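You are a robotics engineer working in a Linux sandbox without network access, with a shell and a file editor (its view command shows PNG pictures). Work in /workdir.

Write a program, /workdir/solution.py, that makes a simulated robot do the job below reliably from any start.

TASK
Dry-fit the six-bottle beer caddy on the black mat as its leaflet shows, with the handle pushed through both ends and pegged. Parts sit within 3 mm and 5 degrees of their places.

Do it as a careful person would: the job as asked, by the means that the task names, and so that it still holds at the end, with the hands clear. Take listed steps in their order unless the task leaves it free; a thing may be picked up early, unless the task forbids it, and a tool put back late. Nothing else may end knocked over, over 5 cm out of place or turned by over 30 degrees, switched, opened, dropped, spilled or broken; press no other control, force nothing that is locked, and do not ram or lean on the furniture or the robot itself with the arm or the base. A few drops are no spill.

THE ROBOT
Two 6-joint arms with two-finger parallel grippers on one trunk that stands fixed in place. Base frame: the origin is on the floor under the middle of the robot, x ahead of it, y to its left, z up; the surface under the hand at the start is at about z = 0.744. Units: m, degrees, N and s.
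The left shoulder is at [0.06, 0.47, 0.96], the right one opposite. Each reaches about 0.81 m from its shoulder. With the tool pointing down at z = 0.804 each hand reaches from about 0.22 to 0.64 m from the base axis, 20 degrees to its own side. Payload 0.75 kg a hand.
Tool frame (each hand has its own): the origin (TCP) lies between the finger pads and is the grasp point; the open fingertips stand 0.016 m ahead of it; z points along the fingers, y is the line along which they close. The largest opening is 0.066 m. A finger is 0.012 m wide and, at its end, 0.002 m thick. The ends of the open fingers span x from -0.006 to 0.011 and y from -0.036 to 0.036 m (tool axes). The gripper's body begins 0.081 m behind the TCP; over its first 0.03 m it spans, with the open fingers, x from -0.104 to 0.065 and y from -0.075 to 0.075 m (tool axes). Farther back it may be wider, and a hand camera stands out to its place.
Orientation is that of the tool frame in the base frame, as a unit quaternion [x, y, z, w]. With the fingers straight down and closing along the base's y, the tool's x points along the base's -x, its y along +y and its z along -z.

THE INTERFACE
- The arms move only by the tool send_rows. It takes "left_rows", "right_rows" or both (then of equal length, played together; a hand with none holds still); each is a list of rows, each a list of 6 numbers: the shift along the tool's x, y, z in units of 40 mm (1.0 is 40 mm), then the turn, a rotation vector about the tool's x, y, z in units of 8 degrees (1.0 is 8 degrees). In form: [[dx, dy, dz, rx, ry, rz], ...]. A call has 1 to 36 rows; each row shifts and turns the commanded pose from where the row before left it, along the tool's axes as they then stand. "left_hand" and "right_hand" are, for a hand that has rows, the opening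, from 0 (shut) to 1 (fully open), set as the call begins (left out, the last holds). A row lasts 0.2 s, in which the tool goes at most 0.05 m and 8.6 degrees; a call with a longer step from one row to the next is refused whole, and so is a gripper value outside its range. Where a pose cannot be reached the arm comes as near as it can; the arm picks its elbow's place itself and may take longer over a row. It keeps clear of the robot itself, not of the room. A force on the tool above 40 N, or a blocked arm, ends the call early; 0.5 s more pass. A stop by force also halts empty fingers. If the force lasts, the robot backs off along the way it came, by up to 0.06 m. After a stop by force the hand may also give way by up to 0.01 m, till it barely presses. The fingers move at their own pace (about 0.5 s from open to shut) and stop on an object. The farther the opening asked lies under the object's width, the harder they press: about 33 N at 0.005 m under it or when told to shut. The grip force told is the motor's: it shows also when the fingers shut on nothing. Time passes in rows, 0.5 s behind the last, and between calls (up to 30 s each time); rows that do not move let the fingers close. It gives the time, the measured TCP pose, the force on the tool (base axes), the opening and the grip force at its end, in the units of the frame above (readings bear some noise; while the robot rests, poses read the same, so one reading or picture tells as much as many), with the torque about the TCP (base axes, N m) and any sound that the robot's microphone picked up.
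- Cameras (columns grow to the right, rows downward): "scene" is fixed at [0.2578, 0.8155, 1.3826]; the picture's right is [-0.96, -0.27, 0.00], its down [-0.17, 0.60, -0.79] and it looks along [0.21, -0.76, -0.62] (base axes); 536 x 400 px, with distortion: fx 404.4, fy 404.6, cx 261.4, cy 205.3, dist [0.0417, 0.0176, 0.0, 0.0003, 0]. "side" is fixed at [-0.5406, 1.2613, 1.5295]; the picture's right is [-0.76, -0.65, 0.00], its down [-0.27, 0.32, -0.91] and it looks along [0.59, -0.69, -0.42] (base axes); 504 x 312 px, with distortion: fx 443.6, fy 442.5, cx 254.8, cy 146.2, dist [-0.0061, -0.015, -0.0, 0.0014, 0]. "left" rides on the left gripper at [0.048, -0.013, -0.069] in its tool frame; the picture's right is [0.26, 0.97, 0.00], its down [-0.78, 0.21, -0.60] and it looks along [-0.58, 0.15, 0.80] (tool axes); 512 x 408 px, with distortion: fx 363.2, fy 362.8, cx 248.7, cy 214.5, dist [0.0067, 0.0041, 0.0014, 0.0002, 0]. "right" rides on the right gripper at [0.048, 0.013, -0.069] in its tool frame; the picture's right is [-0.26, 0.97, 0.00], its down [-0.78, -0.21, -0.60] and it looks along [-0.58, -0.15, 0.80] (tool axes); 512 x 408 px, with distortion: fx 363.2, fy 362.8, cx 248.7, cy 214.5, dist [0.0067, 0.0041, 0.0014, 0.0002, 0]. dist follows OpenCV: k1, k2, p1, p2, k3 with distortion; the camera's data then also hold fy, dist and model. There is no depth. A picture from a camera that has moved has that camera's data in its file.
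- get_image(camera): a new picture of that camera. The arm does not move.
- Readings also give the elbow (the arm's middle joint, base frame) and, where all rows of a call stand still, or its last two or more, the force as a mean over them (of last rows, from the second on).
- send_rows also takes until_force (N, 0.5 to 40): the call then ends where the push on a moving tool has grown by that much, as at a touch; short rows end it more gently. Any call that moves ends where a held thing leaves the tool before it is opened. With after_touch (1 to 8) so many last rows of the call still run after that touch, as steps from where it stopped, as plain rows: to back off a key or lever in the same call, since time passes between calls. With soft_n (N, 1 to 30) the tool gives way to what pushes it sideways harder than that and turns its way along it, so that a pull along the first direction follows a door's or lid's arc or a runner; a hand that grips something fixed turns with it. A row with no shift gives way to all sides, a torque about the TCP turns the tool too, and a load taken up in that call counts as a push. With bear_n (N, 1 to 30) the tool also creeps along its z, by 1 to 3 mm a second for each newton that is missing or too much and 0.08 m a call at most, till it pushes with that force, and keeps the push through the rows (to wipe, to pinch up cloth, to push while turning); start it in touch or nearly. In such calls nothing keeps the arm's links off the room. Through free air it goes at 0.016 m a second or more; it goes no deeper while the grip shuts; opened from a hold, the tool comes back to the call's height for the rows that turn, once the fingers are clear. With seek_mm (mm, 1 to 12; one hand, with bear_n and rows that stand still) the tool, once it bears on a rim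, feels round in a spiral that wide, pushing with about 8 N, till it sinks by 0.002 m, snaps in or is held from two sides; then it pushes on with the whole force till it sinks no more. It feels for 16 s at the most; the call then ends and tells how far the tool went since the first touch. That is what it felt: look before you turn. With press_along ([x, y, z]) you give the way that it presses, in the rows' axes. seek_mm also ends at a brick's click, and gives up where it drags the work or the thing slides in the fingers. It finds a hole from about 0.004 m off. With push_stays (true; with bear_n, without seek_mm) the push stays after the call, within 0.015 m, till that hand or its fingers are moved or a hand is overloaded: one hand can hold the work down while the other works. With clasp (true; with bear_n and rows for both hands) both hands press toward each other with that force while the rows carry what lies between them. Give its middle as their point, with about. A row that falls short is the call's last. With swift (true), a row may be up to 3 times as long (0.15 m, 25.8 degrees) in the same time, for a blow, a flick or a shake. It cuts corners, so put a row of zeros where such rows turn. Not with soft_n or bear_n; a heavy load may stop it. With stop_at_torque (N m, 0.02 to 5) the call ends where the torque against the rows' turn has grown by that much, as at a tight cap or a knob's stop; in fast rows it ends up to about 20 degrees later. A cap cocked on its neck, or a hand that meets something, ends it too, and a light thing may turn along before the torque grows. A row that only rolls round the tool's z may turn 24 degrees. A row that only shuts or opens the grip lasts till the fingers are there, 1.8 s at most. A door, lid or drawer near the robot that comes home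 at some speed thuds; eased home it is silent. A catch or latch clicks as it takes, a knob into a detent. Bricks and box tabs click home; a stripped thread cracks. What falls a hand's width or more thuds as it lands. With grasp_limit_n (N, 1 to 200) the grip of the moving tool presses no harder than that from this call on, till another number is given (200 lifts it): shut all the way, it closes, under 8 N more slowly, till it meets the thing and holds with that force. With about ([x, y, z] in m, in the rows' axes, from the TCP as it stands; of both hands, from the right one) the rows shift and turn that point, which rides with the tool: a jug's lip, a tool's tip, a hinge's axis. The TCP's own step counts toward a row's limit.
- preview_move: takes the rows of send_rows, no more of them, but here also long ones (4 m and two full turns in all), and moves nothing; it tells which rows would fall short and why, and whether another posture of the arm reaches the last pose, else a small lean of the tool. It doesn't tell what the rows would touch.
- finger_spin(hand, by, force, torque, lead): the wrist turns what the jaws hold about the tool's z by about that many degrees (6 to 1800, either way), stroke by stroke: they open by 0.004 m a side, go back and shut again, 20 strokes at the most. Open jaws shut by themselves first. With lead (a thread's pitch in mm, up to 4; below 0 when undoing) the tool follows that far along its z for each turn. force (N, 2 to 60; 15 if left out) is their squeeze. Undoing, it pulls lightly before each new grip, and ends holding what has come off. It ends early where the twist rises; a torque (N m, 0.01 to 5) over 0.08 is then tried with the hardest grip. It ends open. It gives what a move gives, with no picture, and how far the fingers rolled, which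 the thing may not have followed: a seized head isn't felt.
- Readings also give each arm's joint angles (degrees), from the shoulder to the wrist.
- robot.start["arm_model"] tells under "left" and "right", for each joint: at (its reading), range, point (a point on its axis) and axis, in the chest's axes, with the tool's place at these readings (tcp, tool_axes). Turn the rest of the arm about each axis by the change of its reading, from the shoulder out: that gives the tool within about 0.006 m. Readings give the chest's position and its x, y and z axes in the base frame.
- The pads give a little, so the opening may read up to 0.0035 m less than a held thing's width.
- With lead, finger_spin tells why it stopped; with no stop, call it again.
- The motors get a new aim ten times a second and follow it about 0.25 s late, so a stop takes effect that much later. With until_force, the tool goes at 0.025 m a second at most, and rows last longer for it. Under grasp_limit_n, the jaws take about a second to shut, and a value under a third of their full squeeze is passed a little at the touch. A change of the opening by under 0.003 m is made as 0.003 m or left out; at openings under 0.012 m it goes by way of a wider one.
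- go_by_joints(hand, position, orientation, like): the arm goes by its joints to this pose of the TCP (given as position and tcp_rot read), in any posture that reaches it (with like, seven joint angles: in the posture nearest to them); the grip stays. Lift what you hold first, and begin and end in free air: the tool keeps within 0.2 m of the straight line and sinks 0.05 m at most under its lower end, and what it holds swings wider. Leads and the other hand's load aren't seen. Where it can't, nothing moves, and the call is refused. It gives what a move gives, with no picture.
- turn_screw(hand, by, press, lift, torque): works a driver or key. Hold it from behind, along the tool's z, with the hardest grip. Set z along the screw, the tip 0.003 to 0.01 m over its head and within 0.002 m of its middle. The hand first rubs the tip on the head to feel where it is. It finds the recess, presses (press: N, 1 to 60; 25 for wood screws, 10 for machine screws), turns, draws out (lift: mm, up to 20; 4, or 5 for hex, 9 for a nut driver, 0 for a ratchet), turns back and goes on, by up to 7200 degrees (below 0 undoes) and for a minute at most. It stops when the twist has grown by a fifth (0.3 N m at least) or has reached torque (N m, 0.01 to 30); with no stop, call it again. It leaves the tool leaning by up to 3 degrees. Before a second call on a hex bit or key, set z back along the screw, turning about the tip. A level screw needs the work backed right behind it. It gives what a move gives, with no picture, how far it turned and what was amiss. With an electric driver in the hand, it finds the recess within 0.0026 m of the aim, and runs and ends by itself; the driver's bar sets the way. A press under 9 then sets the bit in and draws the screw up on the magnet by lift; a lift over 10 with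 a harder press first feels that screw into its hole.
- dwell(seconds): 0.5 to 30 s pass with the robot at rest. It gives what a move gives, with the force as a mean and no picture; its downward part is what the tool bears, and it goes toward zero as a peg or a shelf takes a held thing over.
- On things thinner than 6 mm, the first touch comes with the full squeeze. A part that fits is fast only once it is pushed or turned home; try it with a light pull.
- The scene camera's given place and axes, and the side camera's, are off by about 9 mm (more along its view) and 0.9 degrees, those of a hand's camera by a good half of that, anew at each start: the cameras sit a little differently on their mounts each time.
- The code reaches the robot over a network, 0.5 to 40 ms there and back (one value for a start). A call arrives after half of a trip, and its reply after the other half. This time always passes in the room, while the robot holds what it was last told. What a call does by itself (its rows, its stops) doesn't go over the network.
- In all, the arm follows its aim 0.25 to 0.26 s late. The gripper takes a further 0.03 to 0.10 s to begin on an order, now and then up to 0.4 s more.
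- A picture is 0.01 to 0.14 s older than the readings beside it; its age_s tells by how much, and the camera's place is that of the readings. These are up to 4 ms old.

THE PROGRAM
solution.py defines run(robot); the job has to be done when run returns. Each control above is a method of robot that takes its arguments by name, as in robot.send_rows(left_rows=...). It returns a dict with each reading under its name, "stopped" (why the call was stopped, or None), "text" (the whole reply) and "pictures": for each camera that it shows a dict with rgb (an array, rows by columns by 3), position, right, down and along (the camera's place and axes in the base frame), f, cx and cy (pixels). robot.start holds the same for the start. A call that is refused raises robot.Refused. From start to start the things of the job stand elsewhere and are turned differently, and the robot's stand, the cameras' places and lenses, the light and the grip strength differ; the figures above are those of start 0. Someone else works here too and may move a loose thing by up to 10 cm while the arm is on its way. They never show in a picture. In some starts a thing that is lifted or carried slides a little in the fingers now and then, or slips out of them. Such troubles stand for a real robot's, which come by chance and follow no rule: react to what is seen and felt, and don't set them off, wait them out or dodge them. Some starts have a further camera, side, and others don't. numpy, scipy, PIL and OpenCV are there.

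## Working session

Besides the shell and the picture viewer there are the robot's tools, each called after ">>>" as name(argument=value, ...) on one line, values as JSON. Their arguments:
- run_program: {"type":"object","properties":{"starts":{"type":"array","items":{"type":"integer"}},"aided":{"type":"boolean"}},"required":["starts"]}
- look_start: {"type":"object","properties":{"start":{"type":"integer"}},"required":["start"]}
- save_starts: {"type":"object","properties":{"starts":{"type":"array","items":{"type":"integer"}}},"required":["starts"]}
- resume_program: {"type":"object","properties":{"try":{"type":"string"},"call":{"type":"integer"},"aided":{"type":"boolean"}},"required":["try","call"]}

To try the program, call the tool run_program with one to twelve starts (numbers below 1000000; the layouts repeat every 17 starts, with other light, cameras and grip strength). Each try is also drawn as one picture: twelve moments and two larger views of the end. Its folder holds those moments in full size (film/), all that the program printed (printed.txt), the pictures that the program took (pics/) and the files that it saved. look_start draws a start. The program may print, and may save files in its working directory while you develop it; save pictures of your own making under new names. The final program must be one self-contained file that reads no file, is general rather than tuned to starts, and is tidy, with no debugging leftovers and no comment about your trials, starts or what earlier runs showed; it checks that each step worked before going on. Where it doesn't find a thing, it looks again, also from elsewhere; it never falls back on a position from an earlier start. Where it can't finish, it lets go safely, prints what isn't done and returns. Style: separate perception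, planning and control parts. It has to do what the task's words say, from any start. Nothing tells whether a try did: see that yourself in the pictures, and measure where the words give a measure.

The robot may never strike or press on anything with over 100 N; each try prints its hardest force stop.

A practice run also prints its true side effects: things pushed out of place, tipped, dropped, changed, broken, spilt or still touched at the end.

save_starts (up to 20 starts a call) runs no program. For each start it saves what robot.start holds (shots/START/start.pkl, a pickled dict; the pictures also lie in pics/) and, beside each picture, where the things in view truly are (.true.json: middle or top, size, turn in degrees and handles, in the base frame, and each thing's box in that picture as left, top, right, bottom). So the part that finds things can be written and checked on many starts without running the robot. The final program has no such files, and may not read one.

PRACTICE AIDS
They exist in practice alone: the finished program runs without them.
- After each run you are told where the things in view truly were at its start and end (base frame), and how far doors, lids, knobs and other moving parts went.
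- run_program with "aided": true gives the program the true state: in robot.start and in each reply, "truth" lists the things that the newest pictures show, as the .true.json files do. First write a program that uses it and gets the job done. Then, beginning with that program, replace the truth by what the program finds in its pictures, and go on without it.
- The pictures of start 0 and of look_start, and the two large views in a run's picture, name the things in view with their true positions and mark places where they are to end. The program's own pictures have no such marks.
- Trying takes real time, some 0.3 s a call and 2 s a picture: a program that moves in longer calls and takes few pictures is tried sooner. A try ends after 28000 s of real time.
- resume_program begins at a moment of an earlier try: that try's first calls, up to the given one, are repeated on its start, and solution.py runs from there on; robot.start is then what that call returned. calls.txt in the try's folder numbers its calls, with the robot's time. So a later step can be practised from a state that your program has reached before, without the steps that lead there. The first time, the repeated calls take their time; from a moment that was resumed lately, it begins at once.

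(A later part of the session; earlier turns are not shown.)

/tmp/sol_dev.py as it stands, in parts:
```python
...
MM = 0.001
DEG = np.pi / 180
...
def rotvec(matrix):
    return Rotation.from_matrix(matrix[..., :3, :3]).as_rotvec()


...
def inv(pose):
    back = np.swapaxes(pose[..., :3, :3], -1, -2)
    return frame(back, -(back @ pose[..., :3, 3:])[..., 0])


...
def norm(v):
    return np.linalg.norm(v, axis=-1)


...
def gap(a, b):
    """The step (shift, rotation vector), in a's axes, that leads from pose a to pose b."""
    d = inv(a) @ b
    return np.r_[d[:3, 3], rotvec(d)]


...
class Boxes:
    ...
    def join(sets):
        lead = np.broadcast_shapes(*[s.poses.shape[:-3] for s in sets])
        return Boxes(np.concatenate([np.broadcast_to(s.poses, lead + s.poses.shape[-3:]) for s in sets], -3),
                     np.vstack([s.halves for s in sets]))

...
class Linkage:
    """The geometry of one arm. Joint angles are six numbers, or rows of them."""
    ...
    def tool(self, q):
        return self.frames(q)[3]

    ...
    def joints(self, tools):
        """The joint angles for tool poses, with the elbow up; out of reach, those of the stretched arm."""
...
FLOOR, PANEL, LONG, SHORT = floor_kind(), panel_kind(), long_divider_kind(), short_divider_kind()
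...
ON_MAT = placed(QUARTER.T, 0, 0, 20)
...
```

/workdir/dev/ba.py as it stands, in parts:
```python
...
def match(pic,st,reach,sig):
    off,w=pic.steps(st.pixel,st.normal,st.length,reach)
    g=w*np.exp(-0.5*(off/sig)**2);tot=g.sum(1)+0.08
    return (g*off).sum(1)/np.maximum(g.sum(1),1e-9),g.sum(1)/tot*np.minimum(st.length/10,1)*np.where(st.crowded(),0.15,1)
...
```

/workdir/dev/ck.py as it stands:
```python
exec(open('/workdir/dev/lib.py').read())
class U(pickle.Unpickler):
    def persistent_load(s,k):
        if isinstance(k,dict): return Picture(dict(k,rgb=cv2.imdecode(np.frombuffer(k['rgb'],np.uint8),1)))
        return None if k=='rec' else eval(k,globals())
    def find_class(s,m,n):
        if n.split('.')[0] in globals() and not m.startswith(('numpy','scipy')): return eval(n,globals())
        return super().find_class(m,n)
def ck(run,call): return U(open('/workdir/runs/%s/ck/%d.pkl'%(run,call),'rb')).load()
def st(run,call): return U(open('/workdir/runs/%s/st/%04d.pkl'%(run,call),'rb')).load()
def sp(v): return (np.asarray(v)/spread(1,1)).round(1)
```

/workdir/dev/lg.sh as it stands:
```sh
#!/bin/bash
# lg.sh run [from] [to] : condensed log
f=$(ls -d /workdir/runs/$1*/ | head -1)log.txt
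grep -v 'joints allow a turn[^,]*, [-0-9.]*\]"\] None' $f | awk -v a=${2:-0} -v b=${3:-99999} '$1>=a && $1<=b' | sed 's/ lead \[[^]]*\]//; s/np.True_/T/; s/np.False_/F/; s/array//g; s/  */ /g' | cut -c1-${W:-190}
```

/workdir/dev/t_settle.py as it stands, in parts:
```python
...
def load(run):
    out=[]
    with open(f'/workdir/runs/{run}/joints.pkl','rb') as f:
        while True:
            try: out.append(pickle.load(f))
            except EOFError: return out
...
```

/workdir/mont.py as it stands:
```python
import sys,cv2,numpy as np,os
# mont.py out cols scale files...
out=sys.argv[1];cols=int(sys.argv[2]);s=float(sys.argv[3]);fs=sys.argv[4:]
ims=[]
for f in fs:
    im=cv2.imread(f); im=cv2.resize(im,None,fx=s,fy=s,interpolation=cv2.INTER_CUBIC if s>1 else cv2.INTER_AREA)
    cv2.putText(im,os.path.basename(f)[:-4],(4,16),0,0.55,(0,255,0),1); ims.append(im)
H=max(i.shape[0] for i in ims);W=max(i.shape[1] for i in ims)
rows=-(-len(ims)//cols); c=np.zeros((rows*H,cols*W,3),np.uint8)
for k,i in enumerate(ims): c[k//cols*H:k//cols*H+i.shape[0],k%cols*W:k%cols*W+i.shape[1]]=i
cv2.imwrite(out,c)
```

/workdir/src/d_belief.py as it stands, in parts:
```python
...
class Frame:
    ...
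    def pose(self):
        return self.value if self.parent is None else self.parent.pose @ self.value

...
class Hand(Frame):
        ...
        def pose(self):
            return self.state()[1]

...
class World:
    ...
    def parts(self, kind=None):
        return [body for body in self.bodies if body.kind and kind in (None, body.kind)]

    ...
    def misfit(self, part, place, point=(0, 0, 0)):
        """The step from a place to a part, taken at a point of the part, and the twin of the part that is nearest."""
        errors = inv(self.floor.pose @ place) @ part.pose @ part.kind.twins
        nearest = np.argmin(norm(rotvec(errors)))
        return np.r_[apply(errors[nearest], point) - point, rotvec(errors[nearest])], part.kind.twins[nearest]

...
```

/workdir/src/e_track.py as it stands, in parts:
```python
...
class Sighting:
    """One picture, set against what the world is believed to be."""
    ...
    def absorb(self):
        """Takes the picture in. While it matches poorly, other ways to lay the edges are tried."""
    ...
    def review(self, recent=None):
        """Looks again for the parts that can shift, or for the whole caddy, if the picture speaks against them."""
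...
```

```bash
cd /workdir && R=runs/061_start198/ov; python3 mont.py v/a.png 3 0.7 $R/0189_left.jpg $R/0194_left.jpg $R/0205_left.jpg $R/0213_left.jpg $R/0237_left.jpg $R/0254_left.jpg; cat > dev/t_pose.py <<'E'
exec(open('/workdir/dev/ck.py').read())
R=sys.argv[1];a,b=map(int,sys.argv[2:4])
for f in sorted(glob.glob('/workdir/runs/%s/st/*.pkl'%R)):
    n=int(os.path.basename(f)[:4])
    if not a<=n<=b: continue
    w,name,pic,recent=st(R,n)
    s=Sighting(w,name,pic);s.absorb();s.review(recent)
    L=w.parts(LONG)[0];h=[p for p in w.parts(SHORT) if isinstance(p.parent,Hand)]
    print(n,name,'floor',sp(gap(w.mat.pose@ON_MAT,w.floor.pose))[[0,1,5]],'long',sp(w.misfit(L,LONG.places[0])[0]),'short',h and sp(w.misfit(h[0],min(SHORT.places,key=lambda pl:norm(w.misfit(h[0],pl)[0][:3])),(0,0,0.035))[0]))
E
python3 dev/t_pose.py 061_start198 181 256
```

```text
181 left floor [ 0.2 -1.3 -4.3] long [ 0.4  0.7  0.2 -3.7 -0.1 -0.1] short [  5.7  -1.3 101.4  -0.3  -0.5   0.3]
183 left floor [ 0.2 -1.2 -4.3] long [ 0.4  0.5  0.2 -3.8 -0.1 -0.1] short [ 2.8 -0.2 73.  -0.1 -0.1 -0. ]
185 left floor [-0.  -1.  -4.3] long [ 0.4  0.5  0.2 -4.8 -0.2 -0.2] short [ 3.2 -0.6 61.9 -0.1 -0.  -0.2]
187 left floor [-0.1 -1.1 -4.3] long [ 0.2  0.2  0.3 -5.  -0.1 -0. ] short [ 2.9 -0.9 60.9 -0.2  0.  -0.4]
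189 left floor [-0.1 -1.1 -4.3] long [ 0.3  0.2  0.1 -5.4 -0.1 -0. ] short [ 2.1 -0.2 39.5 -0.3  0.  -0.1]
194 left floor [-0.1 -1.1 -4.3] long [ -1.1  -0.6   6.8 -11.9  -0.    0.1] short [ 3.6 -0.9 37.  -0.4  0.2  0.1]
199 left floor [-0.1 -1.  -4.3] long [ -1.1  -0.5   6.6 -12.   -0.1   0.1] short [ 8.  -0.5 43.9  0.9 -0.5  0.2]
205 left floor [-0.3 -1.  -4.2] long [ -1.2  -0.3   6.  -16.5  -0.1   0.1] short [10.4  0.6 37.2 -0.  -1.  -0.3]
207 left floor [-0.9 -0.9 -4.2] long [ -1.2  -0.2   5.9 -16.4  -0.    0.1] short [12.4  0.2 49.1  0.1 -0.3 -0.1]
213 left floor [-0.7 -0.9 -4.2] long [ -0.4  -0.1   3.1 -18.4  -0.1  -0.1] short [12.3  0.3 43.4 -0.4  0.5 -0.2]
217 left floor [-0.6 -1.  -4.2] long [ -0.1  -1.6   1.7 -21.9  -0.2  -0.1] short [13.3  0.3 39.6 -0.4  0.9 -0.5]
221 left floor [-0.5 -0.8 -4.1] long [ -0.4  -1.7   1.7 -26.6   0.   -0.1] short [15.4  0.6 28.3 -0.5 -0.9 -0.5]
223 left floor [-0.5 -0.8 -4.1] long [ -0.9  -1.7   1.9 -24.5  -0.1   0.1] short [14.6  1.8 34.5 -0.5  0.5  0.2]
225 left floor [-0.4 -0.9 -4.1] long [ -0.9  -1.9   2.3 -24.5  -0.3   0. ] short [14.6  1.5 33.9 -0.3  0.3  0.4]
230 left floor [-0.4 -0.9 -4.1] long [ -0.9  -1.9   2.7 -24.4  -0.4   0. ] short [14.2  1.4 36.4 -0.   0.3  0.5]
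233 left floor [-0.4 -0.9 -4.1] long [ -0.8  -1.9   2.7 -24.5  -0.4   0. ] short [14.3  1.8 38.4 -0.2  0.4  0.7]
237 left floor [-0.7 -1.1 -4.1] long [ -0.9  -1.8   2.9 -37.   -0.3  -0. ] short [18.7 -0.  30.2  0.4 -0.   0. ]
239 left floor [-0.5 -1.  -4.1] long [ -1.   -1.5   3.5 -38.3  -0.4  -0. ] short [22.6  1.4 40.   0.2 -0.2 -0.1]
245 left floor [-0.4 -1.  -4.1] long [ -0.7  -1.7   4.8 -45.6   0.4   0.1] short [25.3  0.4 32.4 -0.2 -0.2 -0.2]
248 left floor [-1.1 -0.8 -4.3] long [ -1.1  -1.7   5.3 -45.7   0.2  -0.1] short [28.1  0.2 31.3  0.3 -0.6 -0. ]
254 left floor [-0.8 -0.9 -4.2] long [  0.3  -3.4   6.3 -73.3  -0.1   1.1] short [26.4  0.8 18.9 -0.1 -0.2 -0.5]
```

View /workdir/v/a.png

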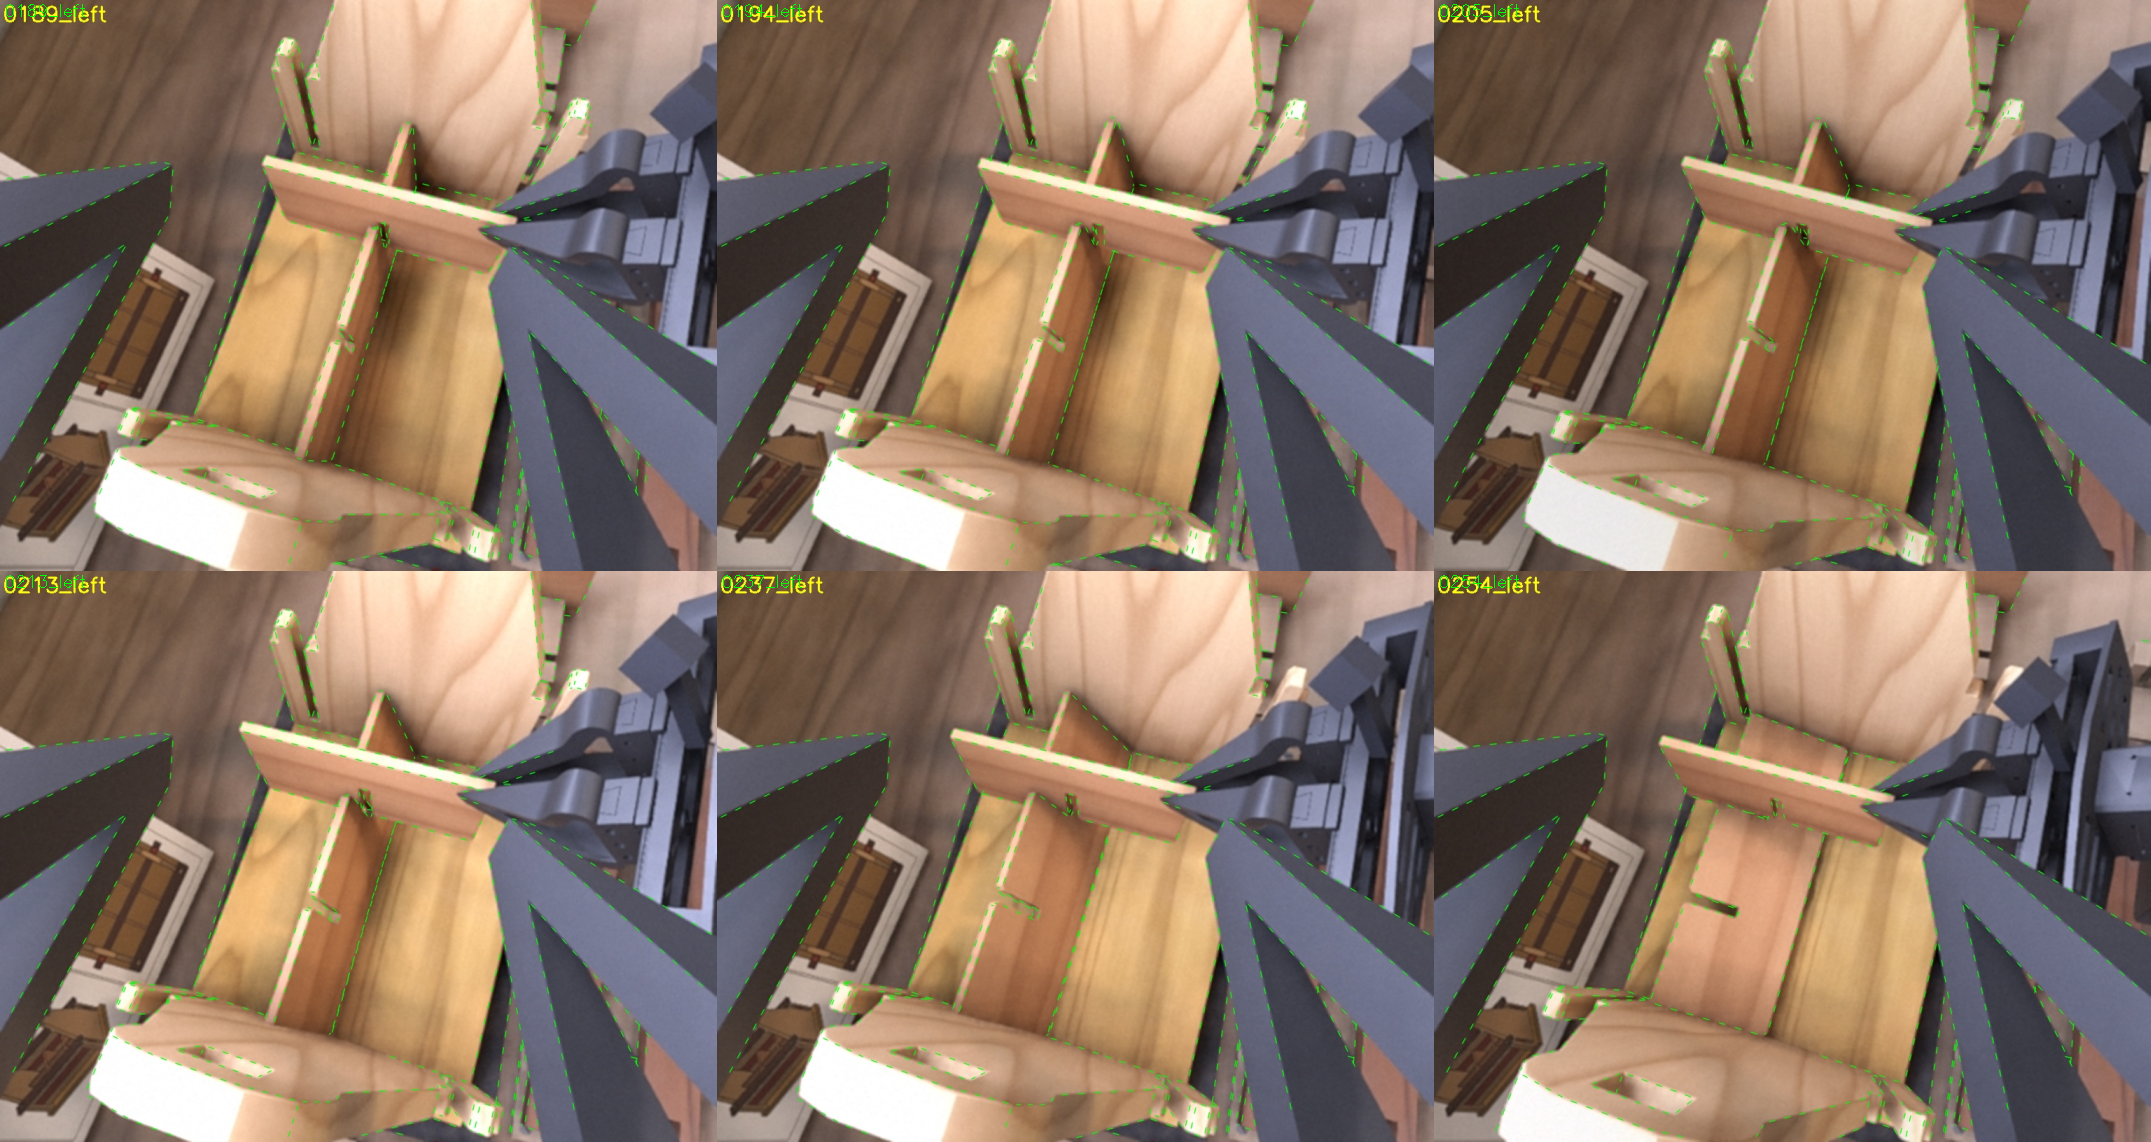

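```bash
cd /workdir && grep -n "joints.pkl" -B6 -A3 dev/trace.py | cut -c1-260 | head -40; python3 - <<'E'
import pickle
j=pickle.load(open('/workdir/runs/061_start198/joints.pkl','rb'));print(type(j),len(j));print(j[100])
E
```

```text
78-    if not np.array_equal(p,b.pose): say('regain slide True',nm(b),sp(gap(p,b.pose)))
79-Sighting.slide=_slide
80-wrap(Planner,'plan',None,lambda P,r,f:[(h.hand.name,round(float(h.cost),1)) for h in r])
81-wrap(Handling,'drag',lambda H,h,t:h.name,lambda H,r,h,t:('floor',sp(gap(H.world.mat.pose@ON_MAT,H.world.floor.pose))))
82-def _send(d,r,aims,*a,**k):
83-    p=d.world.held(d.hand)
84:    with open('joints.pkl','ab') as f: pickle.dump((STATE['rec'].n,d.hand.name,np.array([d.linkage.joints(x) for x in aims]),d.hand.parent.read,d.lead.way,d.lead.terms(d.hand.parent.read,d.lead.way),STATE['rec'].last['clock'],STATE['rec'].last[d.hand.name+'
85-wrap(Drive,'send',None,_send)
86-wrap(Lookout,'best',None,lambda L,r,*a,**k:'%s promise %.2f'%(L.hand.name,r[1]))
87-def dump(obj,path,keep=None):
<class 'tuple'> 9Traceback (most recent call last):
  File "<stdin>", line 2, in <module>
IndexError: tuple index out of range
```

```bash
cd /workdir && cat > dev/t_j.py <<'E'
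exec(open('/workdir/dev/ck.py').read())
R=sys.argv[1];a,b=map(int,sys.argv[2:4])
f=open('/workdir/runs/%s/joints.pkl'%R,'rb');last={}
while True:
    try: n,h,aims,read,way,*_=pickle.load(f)
    except EOFError: break
    if a<=n<=b:
        L=Linkage(h);t=L.tool(read);c=L.tool(aims[-1])
        if h in last: print(n,h,'moved',((t[:3,3]-last[h][0][:3,3])/MM).round(1),(rotvec(t@inv(last[h][0]))/DEG).round(1),'aim moved',((c[:3,3]-last[h][1][:3,3])/MM).round(1),'way',way.astype(int))
        last[h]=(t,c)
E
python3 dev/t_j.py 061_start198 182 222 | grep right
```

```text
184 right moved [  0.5  -0.3 -11. ] [ 0.1 -0.  -0. ] aim moved [  1.7  -1.8 -11.9] way [-1  1  1 -1 -1  1]
188 right moved [ -0.5  -0.5 -22.6] [-0.2  0.1  0.3] aim moved [  1.1  -0.4 -23.2] way [-1  1  1 -1 -1  1]
190 right moved [ 1.2 -1.1 -0.7] [ 0.   0.1 -0. ] aim moved [ 1.2 -0.9  0.1] way [-1  1  1 -1 -1  1]
191 right moved [ 0.   0.3 -1.7] [-0.2  0.1  0.2] aim moved [0.4 0.2 0.1] way [-1  1  1 -1 -1  1]
192 right moved [ 0.3 -0.1 -0.1] [ 0. -0.  0.] aim moved [0.5 0.1 0.6] way [-1  1  1 -1 -1  1]
193 right moved [0.1 0.  0. ] [0. 0. 0.] aim moved [0.2 0.2 0.2] way [-1  1  1 -1 -1  1]
195 right moved [ 4.7 -1.1  5.4] [ 0.6 -1.   0.5] aim moved [ 4.4  1.1 17.8] way [-1 -1  1 -1 -1  1]
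196 right moved [-0.3 -0.  -0.1] [ 0.2  0.1 -0.1] aim moved [-1.1  2.1  0.8] way [ 1 -1  1  1 -1  1]
197 right moved [-0.2 -0.   0.6] [ 0.1  0.1 -0.1] aim moved [-0.6  0.7  1. ] way [ 1 -1  1  1 -1  1]
198 right moved [0.2 0.5 0.7] [ 0.5 -0.2 -0.1] aim moved [-0.5  1.6  0.4] way [ 1 -1  1  1 -1  1]
200 right moved [1.  0.8 1.7] [ 0.1 -0.4  0.3] aim moved [0.3 0.8 0.9] way [ 1 -1  1 -1 -1 -1]
201 right moved [-1.4 -0.9 -1.3] [-0.1  0.3 -0. ] aim moved [-2.3 -1.7 -3.2] way [ 1 -1  1  1 -1 -1]
202 right moved [-0.2  0.  -0.2] [-0.  -0.1  0.1] aim moved [0.2 1.2 0.2] way [ 1 -1  1 -1 -1 -1]
204 right moved [ 3.2  1.9 -7.3] [-0.6  0.1 -0.7] aim moved [  4.    2.1 -20.7] way [-1  1 -1 -1 -1  1]
206 right moved [ 2.4 -0.3 12.4] [0.2 0.8 0.2] aim moved [ 4.   0.2 29.3] way [-1 -1 -1  1 -1 -1]
208 right moved [ 2.3 -0.  -1.4] [ 0.1 -0.   0.1] aim moved [ -1.7   1.1 -16.9] way [ 1  1 -1 -1 -1  1]
209 right moved [-0.7  0.1 -2.2] [-0.   0.4 -0.2] aim moved [-1.5 -1.5 -2.7] way [ 1  1 -1  1  1  1]
210 right moved [-0.4  0.1 -0.6] [ 0.1  0.1 -0.2] aim moved [-1.5  0.7 -0.9] way [ 1  1 -1  1  1  1]
211 right moved [-1.   0.4 -0.7] [-0.5  0.2  0.3] aim moved [-0.6  0.1 -0.6] way [ 1  1 -1  1  1 -1]
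212 right moved [-0.   0.1 -0.1] [0. 0. 0.] aim moved [ 0.1 -0.2  0. ] way [ 1  1 -1  1  1  1]
214 right moved [ 2.2  0.3 -0.5] [ 0.  -0.3 -0. ] aim moved [4.1 1.5 0.4] way [-1  1 -1 -1 -1  1]
215 right moved [ 0.   0.1 -0.4] [ 0.3 -0.  -0.2] aim moved [-2.6  2.2 -2.6] way [ 1  1 -1  1 -1  1]
216 right moved [-0.8 -0.3 -2. ] [-0.3  0.4  0. ] aim moved [-0.5 -1.  -1.2] way [ 1  1 -1  1  1  1]
218 right moved [ 1.2  0.1 -0.8] [-0.1  0.1  0. ] aim moved [ 3.1 -0.4  0.1] way [-1  1 -1 -1 -1  1]
220 right moved [  0.   -0.2 -12.6] [ 0.3 -1.4  0.5] aim moved [  0.   -1.7 -15.5] way [-1  1 -1 -1 -1  1]
222 right moved [-0.3 -0.3  7.1] [0.1 1.2 0.6] aim moved [ 1.9 -0.1 27.4] way [-1 -1 -1  1 -1 -1]
```

```bash
cd /workdir && sed -n '/^def floor_kind/,/^def slat_kind/p' src/bc_kit.py; cat > dev/t_lean.py <<'E'
exec(open('/workdir/dev/ck.py').read())
import re
for r in sorted(glob.glob('/workdir/runs/0[4-9]*_start*')):
    R=os.path.basename(r)
    if not os.path.exists(r+'/log.txt'): continue
    L=open(r+'/log.txt').read().split('\n')
    i=[k for k,l in enumerate(L) if 'CHECKPOINT 5 ' in l];j=[k for k,l in enumerate(L) if 'CHECKPOINT 6 ' in l]
    if not i: continue
    part=L[i[0]:j[0] if j else None];out=[]
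    for l in part:
        m=re.match(r'\s*(\d+)\s+\d+ remainder -> (\S+) of (\S+)',l)
        if m:
            try: w=st(R,int(m.group(1)))[0]
            except Exception: continue
            lg=w.parts(LONG)[0];d=w.misfit(lg,LONG.places[0])[0]
            out.append('%.0f°(%s/%s)'%(d[3]/DEG,m.group(2),m.group(3)[:-2]))
    a=[l for l in L[:i[0]] if "adopt -> ('long_divider0', T" in l]
    print(R,a and re.findall(r'[-\d.]+',a[-1].split('([')[1])[3],' '.join(out[:9]))
E
python3 dev/t_lean.py | cut -c1-170
```

```text
def floor_kind():
    inner, outer = MORTISE - 6.4, MORTISE + 6.4
    mortises = [oblong(s * inner, s * outer, -40.5, 40.5) for s in (1, -1)]
    with_groove = mirrored([(inner, -3.4), (inner, -40.5), (outer, -40.5), (outer, 40.5), (inner, 40.5), (inner, 3.4)])
    outline = oblong(-132, 132, -95, 95)
    shape = Shape([Prism("xyz", outline, -18, -6, mortises), Prism("xyz", outline, -6, 0, [with_groove])],
                  boxes=Boxes.spanning((-inner, inner, -40.5, 40.5, -18, 0), (-132, 132, 40.5, 95, -18, 0), (-132, 132, -95, -40.5, -18, 0),
                                       (outer, 132, -40.5, 40.5, -18, 0), (-132, -outer, -40.5, 40.5, -18, 0)))
    return Kind("floor", shape, TURNS_Z, [])


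def panel_kind():
    half = [(38, -16), (40, -14), (40, 0), (95, 0), (95, 90), (89.4, 90), (89.4, 103), (87.4, 105), (81.6, 105),
            (79.6, 103), (79.6, 12), (72.6, 12), (72.6, 88.5), (71.1, 90), (63.7, 90), (63.7, 106), (27.8, 206.8),
            (27.3, 222.5), (21.2, 235), (8, 240)]
    side = Boxes.join([Boxes.spanning((79.6, 89.4, -6, 6, 90, 105)),
                       Boxes.spanning((-30, 0, -6, 6, 0, 107)).at(placed(ry(-np.arctan2(35.9, 100.8)), 63.7, 0, 106))])
    boxes = Boxes.join([Boxes.spanning((-40, 40, -6, 6, -16, 0), (-95, 95, -6, 6, 0, 90), (-63.7, 63.7, -6, 6, 90, 106),
                                       (-27.8, 27.8, -6, 6, 106, 240)), *[side.at(turn) for turn in TURNS_Z]])
    shape = Shape([Prism("xzy", mirrored(half), -6, 6, [oblong(-9.7, 9.7, 207.1, 226.6)])], boxes=boxes)
    return Kind("end panel", shape, TURNS_Z, [placed(QUARTER, s * MORTISE, 0, 0) for s in (1, -1)])


def long_divider_kind():
    outer, inner = CROSSING + 3.45, CROSSING - 3.45
    half = [(102, 0), (105, 3), (105, 76), (outer + 2, 76), (outer, 74), (outer, 41), (inner, 41), (inner, 74),
            (inner - 2, 76)]
    return Kind("long divider", Shape([Prism("xzy", mirrored(half), -3, 3)]), TURNS_Z, [placed(np.eye(3), 0, 0, -6)])


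def short_divider_kind():
    half = [(3.5, 35.5), (3.5, 2), (5.5, 0), (67.5, 0), (67.5, 70)]
    return Kind("short divider", Shape([Prism("xzy", mirrored(half), -3, 3)]), TURNS_Z,
                [placed(QUARTER, s * CROSSING, 0, 0) for s in (1, -1)])


def slat_kind(name, heights, red):
040_start136 [] 
040_start137 [] 
040_start145 [] 
040_start150 [] 
040_start151 [] 
041_start136 [] 
041_start141 [] 
041_start156 [] 
041_start157 [] 
041_start159 [] 
041_start161 [] 
042_start128 [] 
042_start136 [] 
042_start157 [] 
042_start161 [] 
047_start159 [] 
047_start171 [] 
047_start172 [] 
047_start174 [] 
047_start175 [] 
047_start178 [] 
052_start179 [] 
052_start181 [] 
052_start182 [] 
052_start183 [] 
052_start184 [] 
052_start185 [] 
058_start181 [] 
058_start189 [] 
058_start190 [] 
058_start191 [] 
058_start192 [] 
058_start193 [] 
061_start194 [] 
061_start195 [] 
061_start196 [] 
061_start197 [] 
061_start198 [] 
061_start199 [] 
061_start200 [] 
061_start201 [] 
```

```bash
cd /workdir && grep -m2 "remainder ->" runs/061_start198/log.txt; grep -m2 "adopt -> ('long" runs/061_start198/log.txt | cut -c1-150; ls runs/058_start190/st | head -2;  sed -i "s/adopt -> ('long_divider0', T/adopt -> ('long_divider0', /; s/re.findall(r'\[-\\\\d.\]+',a\[-1\].split('(\[')\[1\])\[3\]/re.findall(r'[-\\\\d.]+',a[-1].split('[')[1])[3]/; s/remainder -> (\\\\S+) of (\\\\S+)/remainder ->\\\\s+(\\\\S+) of (\\\\S+)/" dev/t_lean.py; python3 dev/t_lean.py | cut -c1-170 | tail -5
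```

```text
  65   119     remainder -> 9.6 of 7.0 astray 5.5 off [ 4.6  1.1  9.8 -0.  -1.2  0.6]
  71   129     remainder -> 9.8 of 7.0 astray 3.9 off [ 2.8  1.6 10.  -0.3 -0.7  0.3]
 168   234 adopt -> ('long_divider0', np.True_, array([ 0.2,  0.8,  0.4, -3.6, -0.1, -0.2]))
0003.pkl
0006.pkl
061_start197 -2.2 
061_start198 -3.6 
061_start199 0.3 
061_start200 -2.5 
061_start201 0. 
```

```bash
cd /workdir && grep -n "except" dev/t_lean.py; grep -n "re.match" dev/t_lean.py; python3 - <<'E'
s=open('/workdir/dev/t_lean.py').read()
s=s.replace("except Exception: continue","except FileNotFoundError: continue")
import re
s=re.sub(r"m=re.match\(.*","m=re.match(r'\\\\s*(\\\\d+)\\\\s+\\\\d+\\\\s+remainder -> (\\\\S+) of (\\\\S+)',l)",s)
open('/workdir/dev/t_lean.py','w').write(s)
E
python3 dev/t_lean.py | cut -c1-170
```

```text
14:            except Exception: continue
11:        m=re.match(r'\s*(\d+)\s+\d+ remainder ->\s+(\S+) of (\S+)',l)
040_start136 0. -0°(2.9/4) 1°(3.2/3) 0°(31.5/3) -3°(5.3/3) -0°(2.8/3) -0°(14.8/3) -0°(5.8/3) 14°(0.3/4) 10°(5.7/3)
040_start137 0.6 0°(-2.0/4) 1°(-0.8/3) 1°(0.5/3)
040_start145 -0.8 0°(0.4/4) -0°(4.1/3) 0°(4.6/3) -0°(2.5/3) -0°(0.9/3)
040_start150 -0.5 -0°(0.4/4) 0°(-3.0/3) 3°(0.7/3)
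040_start151 0.6 0°(-2.9/4) 0°(3.5/3) 5°(5.4/3) 13°(4.2/3) 13°(1.6/3) 10°(12.9/3) -3°(-0.8/3)
041_start136 1.1 -0°(-0.8/4) 1°(3.0/3) -0°(1.4/3)
041_start141 0.5 0°(0.6/4) 1°(-1.4/3) -0°(0.2/3)
041_start156 0.7 -0°(0.9/4) 0°(2.7/3) -0°(1.1/3)
041_start157 0. 1°(-1.2/4) 0°(2.7/3) -2°(25.6/3) -12°(1.3/3) -15°(0.7/3)
041_start159 0.2 1°(-0.2/4) 1°(1.0/3) 1°(2.7/3)
041_start161 -0. 0°(-0.7/4) 0°(1.9/3) 0°(24.5/3) -12°(1.3/3) -15°(2.8/3)
042_start128 0.4 0°(0.3/4) 0°(0.2/5) 0°(25.2/30)
042_start136 -0. -0°(-0.5/4) -2°(-2.9/5) -2°(23.4/30)
042_start157 0. 1°(1.4/4) 1°(9.8/5) 1°(-1.7/5) -0°(25.7/30)
042_start161 -0.2 0°(0.0/4) 1°(-1.6/5) 3°(25.0/30)
047_start159 0.6 1°(3.6/4) 1°(3.8/5) 0°(1.3/30)
047_start171 -2.1 -3°(-2.7/4) -1°(6.9/5) 1°(9.2/5) 0°(1.7/5) -1°(1.5/30)
047_start172 -0.3 -0°(0.9/4) 1°(8.2/5) 1°(8.2/5) 3°(-0.8/5) 4°(0.3/30)
047_start174 0.7 1°(0.3/4) 0°(4.8/5) -2°(0.8/30)
047_start175 -1. 1°(1.2/4) 1°(-0.0/5) 1°(0.5/30)
047_start178 0.8 0°(0.2/4) 0°(8.3/5) -0°(8.3/5) 0°(8.8/5) 0°(1.5/5) -4°(0.7/30)
052_start179 0.2 0°(1.6/4) 0°(3.6/5) 0°(19.2/30)
052_start181 0.3 
052_start182 0.7 -0°(1.4/4) -0°(0.8/5) 0°(0.3/30)
052_start183 -2.2 -3°(-5.0/4) 1°(0.3/5) 4°(1.3/30)
052_start184 -0.2 -0°(0.1/4) -0°(0.2/5) 1°(1.6/30)
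052_start185 0.1 0°(0.4/4) 0°(1.4/5) 1°(0.4/30)
058_start181 0.2 0°(0.2/4) 1°(-0.7/5) 1°(1.4/30)
058_start189 0.7 0°(-0.4/4) 0°(1.3/5) -1°(1.7/30)
058_start190 1.2 0°(-1.2/4) 0°(2.9/5) -0°(0.6/30)
058_start191 0.7 -0°(-2.3/4) -0°(-2.2/5) -1°(0.0/30)
058_start192 0. 0°(5.8/4) 0°(0.1/4) 0°(-0.7/5) -0°(1.5/30)
058_start193 0.7 -0°(-2.2/4) 0°(1.5/5) -1°(23.8/30)
061_start194 -1.7 
061_start195 0.2 0°(-0.2/4) 0°(0.7/5) 0°(0.9/30)
061_start196 0.2 0°(-0.5/4) 0°(1.7/5) -0°(0.8/30)
061_start197 -2.2 -3°(3.1/4) -0°(8.3/5) 1°(8.5/5) -1°(0.7/5) 1°(0.9/30)
061_start198 -3.6 -4°(-0.2/4) -12°(7.9/5) -22°(6.0/5) -24°(10.4/5) -46°(17.2/5)
061_start199 0.3 0°(-3.9/4) 0°(1.1/5) -1°(23.7/30)
061_start200 -2.5 -2°(-1.0/4) -3°(0.5/5) -3°(0.6/30)
061_start201 0. -0°(-0.8/4) -0°(1.1/5) -0°(2.1/30)
```

```bash
cd /workdir && python3 - <<'E'
import cv2,numpy as np,glob
ims=[]
for n in (181,185,189,194):
    im=cv2.imread('/workdir/runs/061_start198/ov/%04d_left.jpg'%n)
    if n<187: c=im[100:700,300:800]
    else: c=im[150:750,300:800]
    ims.append(c)
cv2.imwrite('/workdir/v/a.png',np.hstack(ims))
E
W=250 dev/lg.sh 061_start198 146 168 | grep -v -E "best ->|travel ->" | sed -E 's/(floor0|end_panel.|top_rail.|pale_slat.|red_slat.|handle0|peg.|short_divider.) [0-9]+\/[-0-9.]+ //g' | cut -c1-130
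```

```text
 146 217 settle -> [ 0.5 -0.4 -0.5 1. -0.2 0.1]
 147 218 regain -> ('end_panel0', False)
 147 218 look -> left long_divider0 1200/0.61 | inhand [-0.2 0.1 2.6 -0.4 -0.2 0.1]
 147 218 settle [ 0.1 -0.2 -0.5 1.1 -0.1 0.1]
 147 218 settle -> [ 0.1 -0.2 -0.5 1.1 -0.1 0.1]
 147 218 line_up -> doubt 0.45
 147 218 stroke 
 148 221 glide -> right err [ 0.2 -0.1 0.9] 0.2 F [-16. -12. -0.] w 4.8
 149 223 look -> left long_divider0 793/0.51 | inhand [-0.3 0.1 2.4 -0.5 -0.4 -0.2]
 149 223 remainder -> 0.7 of 5.0 astray 1.5 off [ 0.5 1.5 0.5 0.3 -0.3 -0.3]
 149 223 stroke -> True
 150 223 grip -> right F [-2. -1. 0.] w 12.8
 151 224 glide -> right err [-0.2 1.9 -0.2] 0.4 F [-18. -14. 0.] w 12.8
 152 225 grip -> right F [-4. -2. -0.] w 28.0
 153 226 look -> left long_divider0 776/0.52 peg0 239/0.68
 154 226 grip -> right F [-3. -3. 0.] w 12.8
 155 227 glide -> right err [ 0.1 -0. 0.7] 0.2 F [-15. -10. 2.] w 12.8
 156 227 grip -> right F [-4. -3. 0.] w 28.0
 157 228 look -> left long_divider0 768/0.56 peg0 239/0.68
 158 229 grip -> right F [-4. -1. -0.] w 12.8
 159 229 glide -> right err [ 0.2 -1.7 -5.1] 0.4 F [13. 8. -4.] w 12.8
 160 229 grip -> right F [-1. -1. 0.] w 28.0
 161 230 look -> left long_divider0 720/0.59 peg0 239/0.65
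 162 230 grip -> right F [-1. -2. 1.] w 12.8
 163 231 glide -> right err [-2.3 1.5 -4.3] 0.5 F [18. 13. -6.] w 12.8
 164 231 grip -> right F [-2. -1. 0.] w 28.0
 165 232 look -> left long_divider0 722/0.54 peg0 239/0.64
 166 232 grip -> right F [-2. -2. -0.] w 34.0
 167 233 glide -> right err [0.7 0.7 0.3] 0.3 F [ 8. 6. -6.] w 34.0
 168 234 look -> left long_divider0 1034/0.58 peg0 239/0.65
 168 234 fit -> (([ 0.2, 0.8, 0.4, -3.6, -0.1, -0.2]), 'floor', ([ 0.5, -1.3, 0.6, 0.2, -0. , -4.2]))
 168 234 adopt -> ('long_divider0', T, ([ 0.2, 0.8, 0.4, -3.6, -0.1, -0.2]))
 168 234 CHECKPOINT 5 short divider 168
 168 234 plan -> [('right', 0.1)]
 168 234 take short_divider0 right c[-57. 0. 61.] tilt 52 head -0 q[ 36. 23. 137. -130. 38. -20.] cost 0.1
```

View /workdir/v/a.png

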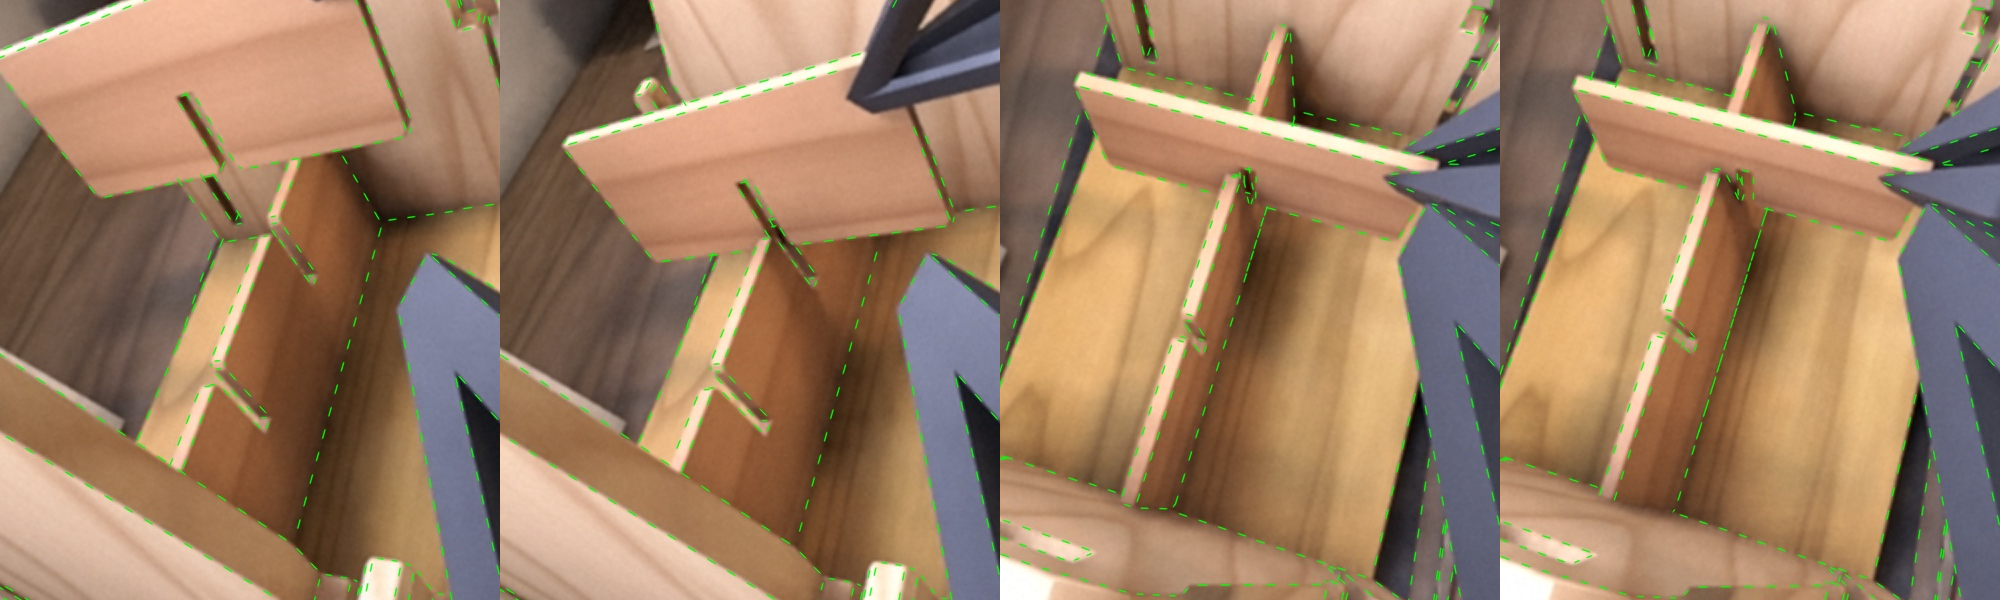

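```bash
cd /workdir; ls src dev | head -100; wc -l src/*; cat dev/cfg
```

```text
dev:
an2.py
an2b.py
an3.py
an4.py
an5.py
an6.py
an7.py
an8.py
an9.py
ba.py
ba2.pkl
ba2.py
ba2_1.0.pkl
ba2_1.8.pkl
ba2g.py
ba3.pkl
ba3.py
bafix.pkl
bafix.py
base0.py
cams4.pkl
cfg
ck.py
doubts.py
ed.py
ex1.py
ex2.py
ex3.py
ex4.py
ex5.py
ex6.py
ex_drop.py
exp_ik.py
fcams.pkl
fcams2.pkl
fing.py
fing2.py
fing3.py
fing4.py
fing5.py
fing6.py
fpar.pkl
hand0.py
inj1.py
inj2.py
k.sh
kin.py
lg.sh
lib.py
params.py
rect.py
rect0.py
red.py
strokes.py
t1.py
t10.py
t2.py
t3.py
t4.py
t5.py
t6.py
t7.py
t8.py
t9.py
t_along.py
t_att.py
t_blk.py
t_blk2.py
t_dead.py
t_drift.py
t_far.py
t_find2.py
t_h2.py
t_ik.py
t_ik2.py
t_j.py
t_lean.py
t_long.py
t_mat.py
t_mem.py
t_ov.py
t_peg.py
t_plan.py
t_pose.py
t_racks.py
t_reg.py
t_roll0.py
t_roll1.py
t_roll2.py
t_settle.py
t_short.py
t_slat.py
t_slide.py
t_slide2.py
t_sunk.py
t_tip.py
t_wedge.py
trace.py
zoom.py
   124 src/a_math.py
   236 src/b_shape.py
   118 src/bb_robot.py
   133 src/bc_kit.py
   194 src/c_view.py
   361 src/d_belief.py
   308 src/e_track.py
   204 src/f_find.py
   157 src/g_space.py
   278 src/h_fit.py
   314 src/i_grip.py
   133 src/j_look.py
   182 src/k_drive.py
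   172 src/l_crew.py
   397 src/m_work.py
   184 src/n_job.py
  3495 total
dict()
```

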